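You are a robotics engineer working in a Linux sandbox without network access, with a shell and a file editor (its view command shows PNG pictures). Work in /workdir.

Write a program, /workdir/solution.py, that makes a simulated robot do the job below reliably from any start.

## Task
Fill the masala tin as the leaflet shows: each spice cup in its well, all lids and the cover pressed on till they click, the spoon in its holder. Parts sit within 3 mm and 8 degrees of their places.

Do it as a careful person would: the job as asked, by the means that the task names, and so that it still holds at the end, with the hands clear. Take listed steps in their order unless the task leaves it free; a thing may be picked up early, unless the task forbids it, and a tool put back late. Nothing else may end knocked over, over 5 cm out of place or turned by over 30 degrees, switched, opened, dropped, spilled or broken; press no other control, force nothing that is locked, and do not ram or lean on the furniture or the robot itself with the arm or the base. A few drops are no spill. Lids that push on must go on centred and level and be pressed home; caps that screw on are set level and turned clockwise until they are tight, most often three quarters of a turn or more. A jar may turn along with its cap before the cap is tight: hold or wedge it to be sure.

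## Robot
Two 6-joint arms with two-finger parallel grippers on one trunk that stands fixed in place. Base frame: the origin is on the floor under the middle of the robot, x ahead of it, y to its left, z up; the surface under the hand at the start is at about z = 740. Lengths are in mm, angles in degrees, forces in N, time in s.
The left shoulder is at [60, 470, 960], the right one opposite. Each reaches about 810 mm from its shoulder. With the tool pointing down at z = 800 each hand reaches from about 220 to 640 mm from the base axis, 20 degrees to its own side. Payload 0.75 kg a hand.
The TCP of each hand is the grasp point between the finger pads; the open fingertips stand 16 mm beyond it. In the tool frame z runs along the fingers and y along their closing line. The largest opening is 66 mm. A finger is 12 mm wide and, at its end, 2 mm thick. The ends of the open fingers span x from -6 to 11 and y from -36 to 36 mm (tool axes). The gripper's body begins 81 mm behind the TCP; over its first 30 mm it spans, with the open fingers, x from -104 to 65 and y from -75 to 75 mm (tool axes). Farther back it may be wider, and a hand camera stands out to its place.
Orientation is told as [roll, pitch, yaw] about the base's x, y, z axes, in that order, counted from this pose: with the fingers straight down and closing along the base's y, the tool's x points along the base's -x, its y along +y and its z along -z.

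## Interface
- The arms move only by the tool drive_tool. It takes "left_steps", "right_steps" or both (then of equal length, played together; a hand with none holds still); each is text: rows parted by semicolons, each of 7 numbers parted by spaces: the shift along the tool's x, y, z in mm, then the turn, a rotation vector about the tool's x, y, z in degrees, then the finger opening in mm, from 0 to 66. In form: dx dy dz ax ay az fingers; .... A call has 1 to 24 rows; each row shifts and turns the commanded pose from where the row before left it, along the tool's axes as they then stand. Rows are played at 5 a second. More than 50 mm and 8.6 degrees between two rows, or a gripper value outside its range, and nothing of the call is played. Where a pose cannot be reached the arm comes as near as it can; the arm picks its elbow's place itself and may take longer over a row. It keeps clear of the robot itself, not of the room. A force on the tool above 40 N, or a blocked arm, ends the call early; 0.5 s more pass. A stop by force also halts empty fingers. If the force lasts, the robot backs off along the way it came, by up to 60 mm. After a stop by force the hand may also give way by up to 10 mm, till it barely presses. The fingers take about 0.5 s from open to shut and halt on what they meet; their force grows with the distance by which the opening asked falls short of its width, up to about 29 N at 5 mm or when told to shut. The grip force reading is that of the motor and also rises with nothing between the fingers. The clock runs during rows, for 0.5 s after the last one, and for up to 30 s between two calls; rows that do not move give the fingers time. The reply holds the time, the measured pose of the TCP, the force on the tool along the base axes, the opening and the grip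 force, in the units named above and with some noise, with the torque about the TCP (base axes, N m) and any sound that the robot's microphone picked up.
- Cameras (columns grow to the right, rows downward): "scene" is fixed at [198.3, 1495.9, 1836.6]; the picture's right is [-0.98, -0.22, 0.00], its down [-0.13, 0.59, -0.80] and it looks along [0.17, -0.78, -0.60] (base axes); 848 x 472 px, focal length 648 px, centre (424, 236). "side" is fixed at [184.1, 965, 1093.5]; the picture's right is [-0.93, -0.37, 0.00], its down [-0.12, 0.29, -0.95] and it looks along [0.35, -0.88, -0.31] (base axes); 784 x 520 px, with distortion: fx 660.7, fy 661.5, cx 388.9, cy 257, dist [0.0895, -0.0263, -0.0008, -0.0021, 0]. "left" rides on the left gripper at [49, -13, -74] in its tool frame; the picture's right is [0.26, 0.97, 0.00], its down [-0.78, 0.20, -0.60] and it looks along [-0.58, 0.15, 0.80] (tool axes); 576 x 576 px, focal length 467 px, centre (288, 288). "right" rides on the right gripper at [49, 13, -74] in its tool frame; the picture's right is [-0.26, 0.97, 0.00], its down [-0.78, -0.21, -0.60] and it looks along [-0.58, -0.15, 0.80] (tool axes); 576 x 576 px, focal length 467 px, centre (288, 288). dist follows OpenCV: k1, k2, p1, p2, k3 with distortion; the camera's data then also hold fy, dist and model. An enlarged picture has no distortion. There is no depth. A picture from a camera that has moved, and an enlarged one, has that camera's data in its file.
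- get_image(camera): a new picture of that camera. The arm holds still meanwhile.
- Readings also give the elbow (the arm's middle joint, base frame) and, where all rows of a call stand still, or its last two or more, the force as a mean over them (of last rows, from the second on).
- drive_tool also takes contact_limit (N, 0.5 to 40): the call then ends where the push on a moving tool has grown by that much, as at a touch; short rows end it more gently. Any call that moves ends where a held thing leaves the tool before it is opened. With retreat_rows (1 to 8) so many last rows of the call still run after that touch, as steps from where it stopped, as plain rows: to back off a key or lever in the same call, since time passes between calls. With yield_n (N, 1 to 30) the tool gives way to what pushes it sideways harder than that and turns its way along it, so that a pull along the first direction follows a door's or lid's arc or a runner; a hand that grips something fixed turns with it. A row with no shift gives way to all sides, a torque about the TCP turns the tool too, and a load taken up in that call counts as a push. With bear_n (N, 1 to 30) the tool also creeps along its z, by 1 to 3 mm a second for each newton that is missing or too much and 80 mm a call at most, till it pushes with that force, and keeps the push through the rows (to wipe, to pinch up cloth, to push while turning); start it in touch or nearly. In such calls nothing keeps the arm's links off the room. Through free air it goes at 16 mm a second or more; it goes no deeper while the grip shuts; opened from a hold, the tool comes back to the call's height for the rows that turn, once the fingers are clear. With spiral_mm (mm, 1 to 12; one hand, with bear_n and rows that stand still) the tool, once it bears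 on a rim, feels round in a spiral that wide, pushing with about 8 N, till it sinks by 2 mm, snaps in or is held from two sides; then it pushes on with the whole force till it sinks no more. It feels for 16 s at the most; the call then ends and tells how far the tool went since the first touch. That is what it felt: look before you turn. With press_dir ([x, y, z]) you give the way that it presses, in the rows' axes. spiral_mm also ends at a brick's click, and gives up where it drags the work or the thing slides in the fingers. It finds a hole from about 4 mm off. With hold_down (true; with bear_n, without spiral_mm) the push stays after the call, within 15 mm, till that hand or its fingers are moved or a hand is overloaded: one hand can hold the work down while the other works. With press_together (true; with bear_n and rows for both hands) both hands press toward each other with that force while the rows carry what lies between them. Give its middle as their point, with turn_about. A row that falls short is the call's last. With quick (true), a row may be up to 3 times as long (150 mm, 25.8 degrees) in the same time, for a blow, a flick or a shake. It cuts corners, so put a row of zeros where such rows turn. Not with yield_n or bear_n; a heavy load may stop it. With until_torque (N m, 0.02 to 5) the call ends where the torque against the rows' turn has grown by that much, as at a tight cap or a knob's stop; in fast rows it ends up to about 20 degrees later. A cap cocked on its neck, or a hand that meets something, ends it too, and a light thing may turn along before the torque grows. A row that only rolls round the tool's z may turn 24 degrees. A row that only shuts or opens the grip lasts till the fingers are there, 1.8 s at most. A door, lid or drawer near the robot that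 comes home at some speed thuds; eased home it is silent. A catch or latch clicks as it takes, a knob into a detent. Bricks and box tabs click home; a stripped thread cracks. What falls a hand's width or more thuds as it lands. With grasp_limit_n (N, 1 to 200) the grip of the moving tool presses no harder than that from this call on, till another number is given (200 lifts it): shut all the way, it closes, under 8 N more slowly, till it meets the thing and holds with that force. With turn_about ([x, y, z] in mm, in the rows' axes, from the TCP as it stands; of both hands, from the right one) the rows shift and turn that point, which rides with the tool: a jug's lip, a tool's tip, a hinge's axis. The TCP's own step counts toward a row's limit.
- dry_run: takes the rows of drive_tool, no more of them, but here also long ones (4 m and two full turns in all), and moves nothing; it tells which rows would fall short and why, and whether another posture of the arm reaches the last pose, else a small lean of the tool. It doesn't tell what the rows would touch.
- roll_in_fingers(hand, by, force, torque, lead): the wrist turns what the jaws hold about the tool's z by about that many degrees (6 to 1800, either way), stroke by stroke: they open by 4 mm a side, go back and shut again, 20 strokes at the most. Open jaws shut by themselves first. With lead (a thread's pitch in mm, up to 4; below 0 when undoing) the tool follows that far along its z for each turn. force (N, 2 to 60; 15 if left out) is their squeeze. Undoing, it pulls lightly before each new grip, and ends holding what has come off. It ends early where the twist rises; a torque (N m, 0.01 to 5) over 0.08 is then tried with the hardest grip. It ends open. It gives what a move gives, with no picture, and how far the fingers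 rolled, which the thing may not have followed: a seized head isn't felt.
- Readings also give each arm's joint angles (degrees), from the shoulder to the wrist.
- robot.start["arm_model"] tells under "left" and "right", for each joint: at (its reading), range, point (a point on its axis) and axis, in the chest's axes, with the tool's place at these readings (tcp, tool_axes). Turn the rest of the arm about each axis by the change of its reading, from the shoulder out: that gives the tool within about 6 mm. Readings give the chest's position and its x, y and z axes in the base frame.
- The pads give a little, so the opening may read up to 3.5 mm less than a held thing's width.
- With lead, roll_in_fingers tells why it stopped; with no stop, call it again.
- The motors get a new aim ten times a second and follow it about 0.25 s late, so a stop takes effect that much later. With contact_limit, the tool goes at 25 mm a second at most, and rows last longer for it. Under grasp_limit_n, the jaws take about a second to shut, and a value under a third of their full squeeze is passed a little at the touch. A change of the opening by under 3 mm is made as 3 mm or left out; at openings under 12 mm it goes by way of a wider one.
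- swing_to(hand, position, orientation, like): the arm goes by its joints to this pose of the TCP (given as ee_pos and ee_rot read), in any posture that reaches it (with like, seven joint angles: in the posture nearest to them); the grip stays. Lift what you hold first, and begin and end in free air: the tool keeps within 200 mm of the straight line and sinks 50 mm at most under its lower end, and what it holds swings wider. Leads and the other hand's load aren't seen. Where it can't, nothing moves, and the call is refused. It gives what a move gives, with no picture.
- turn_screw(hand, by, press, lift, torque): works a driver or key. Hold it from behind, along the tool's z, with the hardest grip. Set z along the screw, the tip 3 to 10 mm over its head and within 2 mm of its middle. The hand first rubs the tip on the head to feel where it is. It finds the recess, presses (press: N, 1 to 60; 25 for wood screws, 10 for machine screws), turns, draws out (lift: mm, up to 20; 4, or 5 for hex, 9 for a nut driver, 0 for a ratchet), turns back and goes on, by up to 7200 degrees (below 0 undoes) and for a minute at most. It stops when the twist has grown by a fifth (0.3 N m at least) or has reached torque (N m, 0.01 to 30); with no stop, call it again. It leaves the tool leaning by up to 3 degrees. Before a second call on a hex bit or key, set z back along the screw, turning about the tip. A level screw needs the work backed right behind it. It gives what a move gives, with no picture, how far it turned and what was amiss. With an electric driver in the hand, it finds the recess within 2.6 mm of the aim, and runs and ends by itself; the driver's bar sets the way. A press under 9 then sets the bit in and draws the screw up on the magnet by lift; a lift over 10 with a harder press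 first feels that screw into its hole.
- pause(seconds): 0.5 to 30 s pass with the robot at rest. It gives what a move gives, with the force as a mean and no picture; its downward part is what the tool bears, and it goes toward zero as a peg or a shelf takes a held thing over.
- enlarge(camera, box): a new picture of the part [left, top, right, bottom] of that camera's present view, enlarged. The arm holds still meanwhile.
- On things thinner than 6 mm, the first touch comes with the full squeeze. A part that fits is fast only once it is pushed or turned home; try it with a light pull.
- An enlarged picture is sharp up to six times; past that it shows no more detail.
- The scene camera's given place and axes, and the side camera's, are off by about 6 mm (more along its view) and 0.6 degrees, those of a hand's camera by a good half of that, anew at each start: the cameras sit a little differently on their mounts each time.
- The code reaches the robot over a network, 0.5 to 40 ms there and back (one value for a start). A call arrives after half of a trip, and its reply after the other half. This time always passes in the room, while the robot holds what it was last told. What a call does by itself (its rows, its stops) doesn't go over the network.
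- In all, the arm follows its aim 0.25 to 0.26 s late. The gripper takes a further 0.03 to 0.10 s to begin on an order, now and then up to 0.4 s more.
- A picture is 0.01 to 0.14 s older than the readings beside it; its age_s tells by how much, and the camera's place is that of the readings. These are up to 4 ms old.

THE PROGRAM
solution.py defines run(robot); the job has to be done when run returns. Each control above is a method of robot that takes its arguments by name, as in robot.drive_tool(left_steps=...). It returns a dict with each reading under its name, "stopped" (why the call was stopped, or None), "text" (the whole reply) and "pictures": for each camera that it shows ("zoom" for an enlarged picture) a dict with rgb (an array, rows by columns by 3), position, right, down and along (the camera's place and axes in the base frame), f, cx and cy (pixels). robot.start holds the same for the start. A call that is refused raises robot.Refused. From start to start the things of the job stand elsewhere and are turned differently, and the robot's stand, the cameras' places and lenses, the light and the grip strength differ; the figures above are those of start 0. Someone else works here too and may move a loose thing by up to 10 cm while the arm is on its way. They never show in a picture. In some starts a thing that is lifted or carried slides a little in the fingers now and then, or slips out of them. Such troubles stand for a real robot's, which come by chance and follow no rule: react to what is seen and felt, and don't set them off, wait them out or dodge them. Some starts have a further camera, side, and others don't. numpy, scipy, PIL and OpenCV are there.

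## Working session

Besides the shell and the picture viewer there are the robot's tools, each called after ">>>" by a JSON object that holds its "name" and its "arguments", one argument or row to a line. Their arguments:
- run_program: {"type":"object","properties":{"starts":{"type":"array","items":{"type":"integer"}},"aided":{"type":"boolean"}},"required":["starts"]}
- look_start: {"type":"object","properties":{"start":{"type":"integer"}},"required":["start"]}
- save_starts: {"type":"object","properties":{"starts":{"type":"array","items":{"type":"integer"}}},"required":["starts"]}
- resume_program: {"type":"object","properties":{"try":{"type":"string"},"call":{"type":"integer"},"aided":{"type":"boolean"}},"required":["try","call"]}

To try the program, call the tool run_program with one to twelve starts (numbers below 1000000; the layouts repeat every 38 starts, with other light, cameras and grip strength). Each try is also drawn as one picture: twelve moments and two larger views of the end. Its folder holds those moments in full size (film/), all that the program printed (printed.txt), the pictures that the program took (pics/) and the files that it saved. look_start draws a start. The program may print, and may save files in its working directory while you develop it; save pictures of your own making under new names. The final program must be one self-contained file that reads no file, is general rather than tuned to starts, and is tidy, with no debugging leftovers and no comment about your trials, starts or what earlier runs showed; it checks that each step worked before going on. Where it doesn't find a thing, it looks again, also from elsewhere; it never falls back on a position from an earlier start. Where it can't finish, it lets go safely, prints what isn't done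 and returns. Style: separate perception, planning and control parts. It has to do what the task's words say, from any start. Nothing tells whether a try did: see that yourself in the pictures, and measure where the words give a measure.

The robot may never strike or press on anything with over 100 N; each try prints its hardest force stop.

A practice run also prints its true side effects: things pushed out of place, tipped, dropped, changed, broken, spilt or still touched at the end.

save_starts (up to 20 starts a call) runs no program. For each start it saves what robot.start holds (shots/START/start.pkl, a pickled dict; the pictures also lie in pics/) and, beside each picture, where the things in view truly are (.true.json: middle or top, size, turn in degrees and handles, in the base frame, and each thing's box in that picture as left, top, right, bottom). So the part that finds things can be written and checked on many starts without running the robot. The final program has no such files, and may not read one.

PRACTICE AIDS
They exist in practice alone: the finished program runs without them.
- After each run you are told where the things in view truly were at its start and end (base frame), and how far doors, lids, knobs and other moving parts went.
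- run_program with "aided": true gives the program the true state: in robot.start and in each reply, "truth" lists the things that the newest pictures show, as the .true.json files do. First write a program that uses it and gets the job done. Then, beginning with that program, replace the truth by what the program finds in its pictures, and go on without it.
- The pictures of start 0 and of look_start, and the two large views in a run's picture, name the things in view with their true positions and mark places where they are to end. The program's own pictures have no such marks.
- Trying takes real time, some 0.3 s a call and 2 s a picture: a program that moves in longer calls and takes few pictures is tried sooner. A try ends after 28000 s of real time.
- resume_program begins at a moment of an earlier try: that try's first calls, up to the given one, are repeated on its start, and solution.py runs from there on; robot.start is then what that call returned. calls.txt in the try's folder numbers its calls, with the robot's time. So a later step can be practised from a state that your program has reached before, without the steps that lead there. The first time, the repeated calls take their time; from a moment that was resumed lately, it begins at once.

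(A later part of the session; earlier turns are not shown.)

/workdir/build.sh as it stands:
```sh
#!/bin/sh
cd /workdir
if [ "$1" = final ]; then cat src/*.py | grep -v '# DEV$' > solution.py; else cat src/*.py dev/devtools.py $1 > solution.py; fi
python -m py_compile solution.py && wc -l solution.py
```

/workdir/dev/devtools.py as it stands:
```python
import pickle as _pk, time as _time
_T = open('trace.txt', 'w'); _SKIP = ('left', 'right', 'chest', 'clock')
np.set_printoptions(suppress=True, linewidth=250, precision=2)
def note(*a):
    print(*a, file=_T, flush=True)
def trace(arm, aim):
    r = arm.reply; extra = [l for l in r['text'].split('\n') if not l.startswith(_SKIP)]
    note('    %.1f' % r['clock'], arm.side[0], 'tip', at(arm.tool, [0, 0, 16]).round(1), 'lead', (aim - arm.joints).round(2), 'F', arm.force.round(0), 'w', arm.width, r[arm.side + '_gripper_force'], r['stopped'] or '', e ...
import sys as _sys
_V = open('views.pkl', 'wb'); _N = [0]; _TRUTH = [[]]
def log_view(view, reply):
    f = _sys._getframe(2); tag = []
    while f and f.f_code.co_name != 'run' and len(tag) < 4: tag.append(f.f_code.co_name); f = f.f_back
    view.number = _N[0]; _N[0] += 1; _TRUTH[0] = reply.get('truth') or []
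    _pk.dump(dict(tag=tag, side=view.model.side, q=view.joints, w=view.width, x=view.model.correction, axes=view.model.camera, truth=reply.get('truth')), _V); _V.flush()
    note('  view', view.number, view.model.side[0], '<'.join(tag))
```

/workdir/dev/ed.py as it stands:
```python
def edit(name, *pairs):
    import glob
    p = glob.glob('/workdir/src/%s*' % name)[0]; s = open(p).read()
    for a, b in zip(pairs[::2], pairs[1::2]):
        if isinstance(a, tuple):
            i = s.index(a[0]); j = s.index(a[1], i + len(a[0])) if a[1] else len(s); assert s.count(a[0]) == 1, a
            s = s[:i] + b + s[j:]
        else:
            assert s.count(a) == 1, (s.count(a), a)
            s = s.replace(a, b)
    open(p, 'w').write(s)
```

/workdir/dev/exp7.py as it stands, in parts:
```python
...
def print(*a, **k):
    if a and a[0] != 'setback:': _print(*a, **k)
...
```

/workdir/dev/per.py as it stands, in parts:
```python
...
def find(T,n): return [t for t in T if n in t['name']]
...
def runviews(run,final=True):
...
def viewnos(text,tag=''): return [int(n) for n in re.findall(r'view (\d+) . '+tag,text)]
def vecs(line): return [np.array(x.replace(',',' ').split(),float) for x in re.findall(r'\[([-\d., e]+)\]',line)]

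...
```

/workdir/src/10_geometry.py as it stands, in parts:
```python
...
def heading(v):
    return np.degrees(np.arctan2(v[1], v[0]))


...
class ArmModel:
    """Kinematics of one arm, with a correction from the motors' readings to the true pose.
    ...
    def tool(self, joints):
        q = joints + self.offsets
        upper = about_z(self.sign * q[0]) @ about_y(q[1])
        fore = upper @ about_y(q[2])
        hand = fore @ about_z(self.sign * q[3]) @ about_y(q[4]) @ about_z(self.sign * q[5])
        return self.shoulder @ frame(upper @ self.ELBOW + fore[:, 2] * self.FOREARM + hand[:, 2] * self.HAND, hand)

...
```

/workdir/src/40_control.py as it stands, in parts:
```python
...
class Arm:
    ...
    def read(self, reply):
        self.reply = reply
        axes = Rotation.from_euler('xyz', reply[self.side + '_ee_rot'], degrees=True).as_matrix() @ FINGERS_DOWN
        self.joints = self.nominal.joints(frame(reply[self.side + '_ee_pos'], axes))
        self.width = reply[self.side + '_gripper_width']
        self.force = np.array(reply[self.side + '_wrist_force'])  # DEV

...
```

```bash
cd /workdir && for s in 198 214; do echo "=== $s"; sed -n '/===== spoon/,$p' runs/032_start$s/trace.txt | cut -c1-170 | sed 's/lead \[[^]]*\]//' | head -75; done
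```

```text
=== 198
===== spoon 0
    897.4 r tip [ 283.1 -404.6 1061.4]  F [5. 1. 1.] w 66.0 0.1  
    901.0 l tip [587.5 115.1 868.2]  F [-8.  8. -0.] w 66.0 0.1  
  view 164 l look_at<inspect<fetch<try_to_install
  locate spoon (np.float64(0.71), array([638.82, 124.1 , 811.24]), np.float64(0.5))
pick spoon left 1.4 [ 34.17  59.12  43.11 -13.7   53.94  18.84] lean -28 (0, 3) True at [638.82 124.1  811.24] 0
    903.9 l tip [643.3 124.2 842.7]  F [-11.   8.  -0.] w 40.1 0.0  
    904.9 l tip [643.4 122.8 839.5]  F [13. -8. -1.] w 40.1 0.2  
  view 165 l grip<fetch<try_to_install<persist
  before grip 0.75 1.0 [-1.5   0.04  0.9 ] 0.3
    905.8 l tip [640.6 124.2 836.7]  F [ 16. -11.  -2.] w 40.1 0.2  
    907.5 l tip [640.5 124.9 807.2]  F [-5.  5.  3.] w 40.1 0.0  
    908.5 l tip [639.8 122.8 809.6]  F [-4.  3. -2.] w 40.1 0.0  
    909.9 l tip [640.1 123.1 809.4]  F [ 9. -7. -1.] w 3.7 32.4  
    910.6 l tip [640.1 123.1 809.4]  F [ 9. -5.  0.] w 3.7 33.0  
SETBACK the fingers do not hold the spoon
    911.6 l tip [640.3 123.4 809.5]  F [ 8. -5. -1.] w 29.9 0.1  
    912.3 l tip [640.3 123.3 809.6]  F [ 6. -5. -0.] w 29.9 0.0  
    913.8 l tip [640.3 122.4 839.3]  F [ 6. -3. -5.] w 29.9 0.2  
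    919.0 l tip [535.8 126.3 968.8]  F [ 8. -8. -2.] w 66.0 0.0  
  view 166 l look_at<seek<fetch<try_to_install
    924.5 l tip [572.  190.4 903.5]  F [-9.  5.  0.] w 66.0 0.1  
    928.4 l tip [638.7 225.4 965.5]  F [-11.   2.  -1.] w 66.0 0.1  
  view 167 l look_at<seek<fetch<try_to_install
    932.8 l tip [ 285.   393.1 1056.7]  F [ 7. -2.  2.] w 66.0 0.0  
  view 168 l sweep<seek<fetch<try_to_install
    934.9 l tip [ 473.4  391.5 1034.4]  F [-5.  2. -2.] w 66.0 0.1  
  view 169 l sweep<seek<fetch<try_to_install
    937.0 l tip [ 413.1  242.  1035.8]  F [ 1. -0. -1.] w 66.0 0.0  
  view 170 l sweep<seek<fetch<try_to_install
    938.9 l tip [ 297.2  122.6 1039.6]  F [-1.  4. -3.] w 66.0 0.0  
  view 171 l sweep<seek<fetch<try_to_install
    941.1 l tip [ 191.   270.8 1058.3]  F [ 4. -5.  2.] w 66.0 0.1  
  view 172 l sweep<seek<fetch<try_to_install
  find spoon 13 [638. 123. 811.]
    974.9 l tip [585.9 146.8 867.8]  F [-7.  6.  1.] w 66.0 0.0  
  view 173 l look_at<seek<fetch<try_to_install
    980.3 l tip [593.6 122.1 870.2]  F [-11.   7.  -2.] w 66.0 0.0  
    981.4 l tip [594.7 118.1 873.4]  F [-8.  5. -1.] w 66.0 0.0  
  view 174 l look_at<seek<fetch<try_to_install
  find spoon 15 [639. 122. 809.]
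  locate spoon (np.float64(0.59), array([640.57, 124.02, 808.26]), np.float64(1.4))
pick spoon left 8.12 [ 33.36  59.15  44.76 -11.16  50.33   9.59] lean -28 (0.7, 8) True at [640.57 124.02 808.26] 1
    1002.5 l tip [647.1 121.1 844.5]  F [-12.   8.   1.] w 33.7 0.0  
    1003.4 l tip [645.6 121.4 831.7]  F [-10.   6.   1.] w 33.7 0.1  
  view 175 l grip<fetch<try_to_install<persist
  before grip 0.57 0.68 [-1.07 -1.39  2.52] 1.3
    1004.3 l tip [644.7 119.8 835.3]  F [ 3. -2. -5.] w 33.7 0.0  
    1006.2 l tip [645.8 119.7 806.9]  F [-0.  0.  2.] w 33.7 0.0  
    1007.1 l tip [645.8 119.3 806.6]  F [-3.  3. -2.] w 3.7 33.2  
    1007.8 l tip [645.9 119.3 806.8]  F [-4.  1. -1.] w 3.7 33.2  
    1009.6 l tip [646.4 118.8 831.7]  F [ 2. -2. -5.] w 3.7 32.8  
    1010.7 l tip [647.  118.3 857.6]  F [ 7. -5. -4.] w 3.7 32.9  
  view 176 l check_load<lift<fetch<try_to_install
  in hand 0.68 0.73 0.77 [2.83 0.   8.62] [ 1.67 -0.13  8.57] [1.06 3.56 0.  ]
place spoon [7.81] [28]
    1015.5 l tip [327.7 -39.  898.5]  F [-2.  3.  0.] w 3.7 33.2  
  view 177 l check_load<hover<set_down<fetch
  in hand 0.6 0.65 0.75 [ 1.67 -0.13  8.57] [ 2.61 -0.51  7.43] [ 0.47 -0.77  0.  ]
  tin 0.63 0.15 [386.1  -69.91 741.34] 179.7 0.1
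  hover 33 [-62.21 -32.45 -57.73] 0.3
    1017.3 l tip [266.  -70.8 898.4]  F [ 11. -16.  -1.] w 3.7 33.2  
    1019.3 l tip [266.4 -71.2 841.2]  F [ 1. -0.  3.] w 3.7 32.6  
  view 178 l hover<set_down<fetch<try_to_install
  hover 33 [-1.14 -0.43 -0.52] 0.2
    1020.2 l tip [266.3 -71.2 841. ]  F [-0.  1.  2.] w 3.7 33.3  
    1021.1 l tip [264.7 -72.6 843.4]  F [-4.  8. -1.] w 3.7 33.2  
    1022.1 l tip [265.  -72.1 840.5]  F [-2.  3.  1.] w 3.7 32.7  
    1023.0 l tip [265.  -71.6 840.1]  F [ 0. -1. -1.] w 3.7 33.0  
    1025.8 l tip [263.7 -71.8 811.7]  F [-2.  5.  2.] w 3.7 32.7  
  lowered [-1.71 -0.21 -0.09] [-2.5  5.1  2.4]
  view 179 l check_load<set_down<fetch<try_to_install
  in hand 0.34 0.35 0.61 [ 1.67 -0.13  8.57] [ 1.94 -0.02  8.38] [-0.48 -0.79 -0.  ]
  sunk [ 1.61 -0.6   3.91] 0.3
    1026.7 l tip [263.7 -71.9 811.5]  F [ 2. -3. -1.] w 23.8 0.1  
=== 214
===== spoon 0
    908.2 r tip [530.5  59.5 858.1]  F [-10. -13.   0.] w 65.5 0.0  
  view 167 r look_at<inspect<fetch<try_to_install
  locate spoon (np.float64(0.73), array([578.03,  75.01, 810.34]), np.float64(0.2))
pick spoon right 6.51 [ 49.64  67.11  37.64 -25.49  23.39  35.48] lean -52 (0, 3) True at [578.03  75.01 810.34] 0
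    912.5 r tip [580.6  76.2 844.8]  F [-4. -5.  3.] w 39.5 0.1  
    913.5 r tip [580.9  76.7 836.1]  F [-7. -8.  3.] w 39.5 0.0  
  view 168 r grip<fetch<try_to_install<persist
  before grip 0.78 0.83 [-0.21 -1.97  0.59] 0.5
    915.3 r tip [581.1  77.4 816.3]  F [2. 2. 3.] w 39.5 0.0  
    916.3 r tip [582.   74.9 812.7]  F [ 6.  8. -2.] w 39.5 0.1  
    917.3 r tip [580.4  74.5 812.5]  F [-7. -8.  0.] w 39.5 0.1  
    918.2 r tip [580.   75.6 810.5]  F [ 6.  9. -2.] w 39.5 0.1  
    919.1 r tip [581.3  76.2 813. ]  F [ 4.  6. -2.] w 3.9 33.0  
    919.9 r tip [581.3  76.2 813. ]  F [ 4.  6. -2.] w 3.9 33.3  
SETBACK the fingers do not hold the spoon
    920.8 r tip [580.4  77.2 814.5]  F [-5. -6.  0.] w 29.7 0.1  
    921.5 r tip [580.5  77.2 814.7]  F [-3. -5.  0.] w 29.7 0.0  
    923.1 r tip [580.9  76.2 842.1]  F [ 2.  1. -6.] w 29.7 0.1  
    927.9 r tip [ 272.  -411.3 1063.4]  F [7. 3. 1.] w 29.7 0.0  
    932.3 l tip [575.5 165.  963. ]  F [ 3. -1.  2.] w 66.1 0.0  
  view 169 l look_at<seek<fetch<try_to_install
    937.8 l tip [504.3  66.7 966.5]  F [10. -8.  1.] w 66.1 0.1  
    939.3 l tip [488.9  53.  968. ]  F [10. -9.  1.] w 66.1 0.1  
  view 170 l look_at<seek<fetch<try_to_install
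    942.7 l tip [ 273.3  399.  1056.7]  F [ 6. -2.  1.] w 66.1 0.1  
  view 171 l sweep<seek<fetch<try_to_install
    944.9 l tip [ 462.1  395.  1034.6]  F [-7.  1. -3.] w 66.1 0.1  
  view 172 l sweep<seek<fetch<try_to_install
    946.9 l tip [ 405.9  247.7 1033.6]  F [ 7. -5.  2.] w 66.1 0.0  
  view 173 l sweep<seek<fetch<try_to_install
    948.9 l tip [ 289.6  131.5 1034.6]  F [ 1. -2. -2.] w 66.1 0.1  
  view 174 l sweep<seek<fetch<try_to_install
    951.1 l tip [ 186.9  280.7 1056.9]  F [ 4. -5.  2.] w 66.1 0.1  
  view 175 l sweep<seek<fetch<try_to_install
  find spoon 7 [580.  80. 811.]
    985.3 l tip [533.9  94.9 869.8]  F [-6.  6.  2.] w 66.1 0.2  
  view 176 l look_at<seek<fetch<try_to_install
    990.9 l tip [538.  102.4 853. ]  F [-8.  7. -0.] w 66.1 0.0  
    992.8 l tip [542.8  84.4 874.1]  F [-5.  3. -0.] w 66.1 0.1  
  view 177 l look_at<seek<fetch<try_to_install
  find spoon 12 [579.  80. 810.]
  locate spoon (np.float64(0.58), array([578.71,  79.57, 809.2 ]), np.float64(5.0))
pick spoon left 1.03 [ 33.2   52.09  57.51  15.56  44.16 -30.57] lean -24 (0, 3) True at [578.71  79.57 809.2 ] 5
    1012.8 l tip [584.6  78.3 844.4]  F [-8.  5.  0.] w 40.0 0.1  
    1013.9 l tip [582.   79.9 832.7]  F [-7.  5.  0.] w 40.0 0.1  
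  view 178 l grip<fetch<try_to_install<persist
  before grip 0.63 0.73 [0.69 0.65 2.65] 6.0
    1014.9 l tip [583.4  79.9 837.5]  F [-11.   8.   1.] w 40.0 0.0  
    1015.8 l tip [583.1  78.7 837.7]  F [-10.   7.   0.] w 40.0 0.0  
    1017.5 l tip [582.1  78.1 811.7]  F [-0.  1.  2.] w 40.0 0.1  
    1018.5 l tip [581.3  78.8 809.3]  F [ 9. -4. -1.] w 40.0 0.1  
    1019.4 l tip [581.6  76.9 810. ]  F [ 4. -3. -2.] w 40.0 0.1  
    1020.4 l tip [581.7  76.8 809.5]  F [ 7. -4. -1.] w 19.3 32.9  
    1021.1 l tip [581.5  76.8 809.5]  F [ 6. -5. -1.] w 19.3 33.5  
    1022.8 l tip [581.3  77.6 833.7]  F [ 2. -1. -5.] w 19.3 33.2  
    1024.0 l tip [580.5  78.  859.9]  F [ 2. -2. -5.] w 19.3 33.0  
  view 179 l check_load<lift<fetch<try_to_install
  in hand 0.64 0.72 0.84 [ 2.5  0.  13. ] [ 1.12 -0.01 13.78] [-1.57 -0.55 -0.  ]
place spoon [0.57] [0]
    1027.2 l tip [276.6 -60.  902.5]  F [  5. -10.  -1.] w 19.3 33.4  
  view 180 l check_load<hover<set_down<fetch
  in hand 0.62 0.62 0.85 [ 1.12 -0.01 13.78] [ 1.03 -0.01 13.99] [-0.23  0.06  0.  ]
  tin 0.53 0.58 [ 398.97 -121.4   740.72] -172.6 0.7
  hover 33 [  7.95 -78.39 -57.66] 0.9
    1029.3 l tip [ 284.9 -138.8  901.3]  F [-5. 13. -1.] w 19.3 34.4  
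    1031.2 l tip [ 286.4 -140.   845.9]  F [-0. -1.  2.] w 19.3 33.0  
  view 181 l hover<set_down<fetch<try_to_install
  tin 0.6 0.28 [ 398.87 -122.4   740.1 ] -173.0 0.8
  hover 33 [-1.37  0.74 -0.95] 1.0
    1032.2 l tip [ 283.7 -138.9  845.7]  F [-3.  7. -1.] w 19.3 32.6  
    1033.2 l tip [ 285.6 -140.4  846.3]  F [ 1. -2. -0.] w 19.3 33.0  
    1034.1 l tip [ 284.9 -140.2  845.3]  F [ 4. -8. -1.] w 19.3 33.4  
    1035.0 l tip [ 284.9 -138.9  845.1]  F [-2.  4. -2.] w 19.3 33.5  
    1037.8 l tip [ 285.  -138.8  817.6]  F [ 1. -3.  3.] w 19.0 33.2  
```

```bash
cd /workdir && for d in runs/02[79]_* runs/03[02]_*; do echo "$d $(sed -n '/===== spoon/,$p' $d/trace.txt | grep -E 'confirm|SETBACK' | tr '\n' '|' | sed 's/confirm spoon//g')"; done
```

```text
runs/027_start116  [ 0.08  0.28 -0.71] 0.8 1.2|
runs/027_start121  [-0.16  1.94 -0.27] 0.5 1.2|
runs/027_start124  [ 0.56 -0.59 -0.32] 1.2 2.4|
runs/027_start126  [-1.59  0.41  1.75] 0.5 2.3|
runs/027_start127  [-0.   -0.35  0.42] 0.5 1.1|
runs/027_start128  [ 0.01 -0.96 -1.19] 0.6 0.9|
runs/027_start129  [-0.3  -1.32 -0.15] 0.5 1.1|
runs/027_start130  [ 0.41  0.47 -0.12] 0.6 0.6|
runs/027_start131  [ 0.02 -0.11  0.31] 2.1 7.3|SETBACK the spoon is not home| [ 1.06 -0.45 -0.53] 0.7 0.7| [ 2.   -3.1   0.04] 0.3 0.8|SETBACK the spoon is not home| [ 1.27 -0.36 -0.32] 0.4 0.9| [ 1.32 -2.89 -0.82] 0.3 0.4|
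runs/027_start132  [ 0.27 -0.89 -0.03] 0.8 2.1|
runs/027_start54  [-0.13 -0.99 -0.89] 1.0 5.6|
runs/027_start55  [-0.77 -2.35  0.92] 0.6 0.8|
runs/029_start137  [-0.12 -0.71 -0.01] 0.7 1.7|
runs/029_start138  [ 1.03  1.41 -2.16] 1.9 17.4|SETBACK the spoon is not home| [ 0.05 -0.99 -1.91] 0.4 16.5| [-0.51 -1.42 -1.64] 0.4 0.6|
runs/029_start139 
runs/029_start140  [-0.6  -0.13  0.81] 0.7 0.7|
runs/029_start141  [ 0.2  -1.66 -0.42] 0.8 1.2|
runs/029_start142  [-0.69 -2.44  0.35] 0.4 1.6|
runs/029_start143  [ 0.01 -0.85  0.14] 0.8 1.4|
runs/029_start144  [-0.23 -0.7  -0.14] 0.8 0.8|
runs/029_start145  [0.41 1.35 0.4 ] 0.8 1.1|
runs/029_start146  [-0.38 -0.41  0.18] 1.3 4.5|
runs/029_start147  [ 0.66 -0.16 -0.54] 0.6 1.3|
runs/029_start148  [-0.14  0.95 -0.47] 0.3 0.7|
runs/030_start139  [1.41 1.61 0.33] 0.7 49.8|SETBACK the spoon is not home| [ 1.51 -0.42  0.53] 1.7 129.8| [-0.    0.51 -0.19] 0.6 179.6|SETBACK the spoon is not home| [-0.04  0.55  0.23] 0.7 179.8| [ 1.51 -0.12  0.28] 0.5 2.4|
runs/030_start140  [-0.22 -1.34 -0.11] 0.7 1.1|
runs/030_start147  [-0.21 -0.15 -0.57] 0.9 0.9|
runs/030_start149  [ 0.43 -1.21 -0.8 ] 1.0 1.2|
runs/030_start150  [-0.38  0.9  -0.18] 0.4 1.6|
runs/030_start151  [ 0.33 -2.01 -2.2 ] 1.0 179.1|SETBACK the spoon is not home| [ 1.    0.5  -1.67] 1.1 1.9| [ 0.15 -0.26  0.15] 0.2 1.3|
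runs/030_start156  [-1.3  -0.03  0.69] 0.6 2.1|
runs/030_start171  [ 0.36  0.12 -0.67] 0.8 1.1|
runs/030_start172  [-0.86 -1.44  0.36] 0.2 5.6|
runs/030_start173  [-0.78  1.2   0.41] 0.6 2.8|
runs/030_start174  [ 1.61 -2.07 -0.56] 0.6 1.0|
runs/030_start177 
runs/032_start177 SETBACK the tin is not where it was| [ 0.39  0.98 -2.24] 1.6 45.7|SETBACK the spoon is not home| [-0.5   0.64  1.79] 0.1 43.8| [ 0.78 -0.01 -0.29] 0.9 1.2|
runs/032_start180  [ 0.51  0.53 -0.63] 0.7 2.6|
runs/032_start194 SETBACK the tin is not where it was| [-0.04 -0.   -0.14] 0.5 16.6|SETBACK the spoon is not home| [ 1.54 -0.14 -0.69] 0.2 18.7| [ 0.2  -1.48 -1.14] 0.6 1.3|
runs/032_start198 SETBACK the fingers do not hold the spoon| [ 0.35  0.9  -0.3 ] 0.5 27.6|SETBACK the spoon is not home| [1.5  3.28 0.06] 0.7 32.1| [-0.21 -1.57 -0.91] 1.1 1.9|
runs/032_start200 SETBACK the tin is not where it was| [-0.26 -1.31 -1.48] 0.7 0.7|
runs/032_start210  [-0.29  0.   -0.03] 0.3 0.7|
runs/032_start211 SETBACK the tin is not where it was| [-0.57 -1.4   0.06] 0.2 0.4|
runs/032_start214 SETBACK the fingers do not hold the spoon| [ 0.99 -0.01 -0.14] 1.5 1.5|
```

```bash
cd /workdir/dev && cat > t.py <<'E'
from per import *
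for d in sorted(glob.glob('/workdir/runs/02[5-9]_*')+glob.glob('/workdir/runs/03*')):
    t=open(d+'/trace.txt').read()
    if '===== spoon' not in t: continue
    t=t[t.index('===== spoon'):]; V=None
    for m in re.finditer(r'pick spoon (\w+) ([\d.]+) (\[.*?\]) lean (-?\d+) \(0, 3\)',t):
        V=V or runviews(os.path.basename(d))
        n=viewnos(t[m.end():]); 
        if not n: continue
        sp=find(V.rec[n[0]]['truth'] or [],'spoon'); tool=ArmModel(m[1],V.rec[n[0]]['axes'],V.rec[n[0]]['x']).tool(vecs(m[3])[0])
        ws=re.findall(r' w ([\d.]+) (\d\d)\.',t[m.end():])
        print(os.path.basename(d),m[1],m[2],m[4],[round((heading(tool[:3,1])-s['yaw']+90)%180-90) for s in sp if 'yaw' in s],ws[:1])
E
python t.py
```

```text
029_start138 left 1.01 -24 [-13] [('18.6', '32')]
030_start139 left 8.41 32 [-1] [('19.2', '32')]
031_start198 left 1.77 -28 [-16] [('3.7', '33')]
032_start177 left 8.4 32 [0] [('19.0', '33')]
032_start198 left 1.4 -28 [-16] [('3.7', '32')]
032_start214 right 6.51 -52 [34] [('3.9', '33')]
032_start214 left 1.03 -24 [-2] [('19.3', '32')]
```

```bash
cd /workdir/dev && cat > t.py <<'E'
from ed import edit
edit('30',
'''    sides: tuple = (0,)  # turns about the thing's axis
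''','''    sides: tuple = (0,)  # turns about the thing's axis
    slack: float = 0.0  # how far the shutting fingers may turn a thing that is not round
''',
'(0, 180)),','(0, 180), 36),','(90, 270))]}','(90, 270), 8)]}',
''' and the tool's pose. Shutting fingers turn the spoon."""''',''' and the tool's pose."""''',
'np.arange(-36, 37, 4)','np.arange(-self.hold.slack, self.hold.slack + 1, 4)',
'(spins[:, None] / 36) ** 2','(spins[:, None] / self.hold.slack) ** 2')
E
python t.py; cd ..; ./build.sh; cat src/*.py | grep -v '# DEV$' | awk 'length>120'
```

```text
1905 solution.py
```

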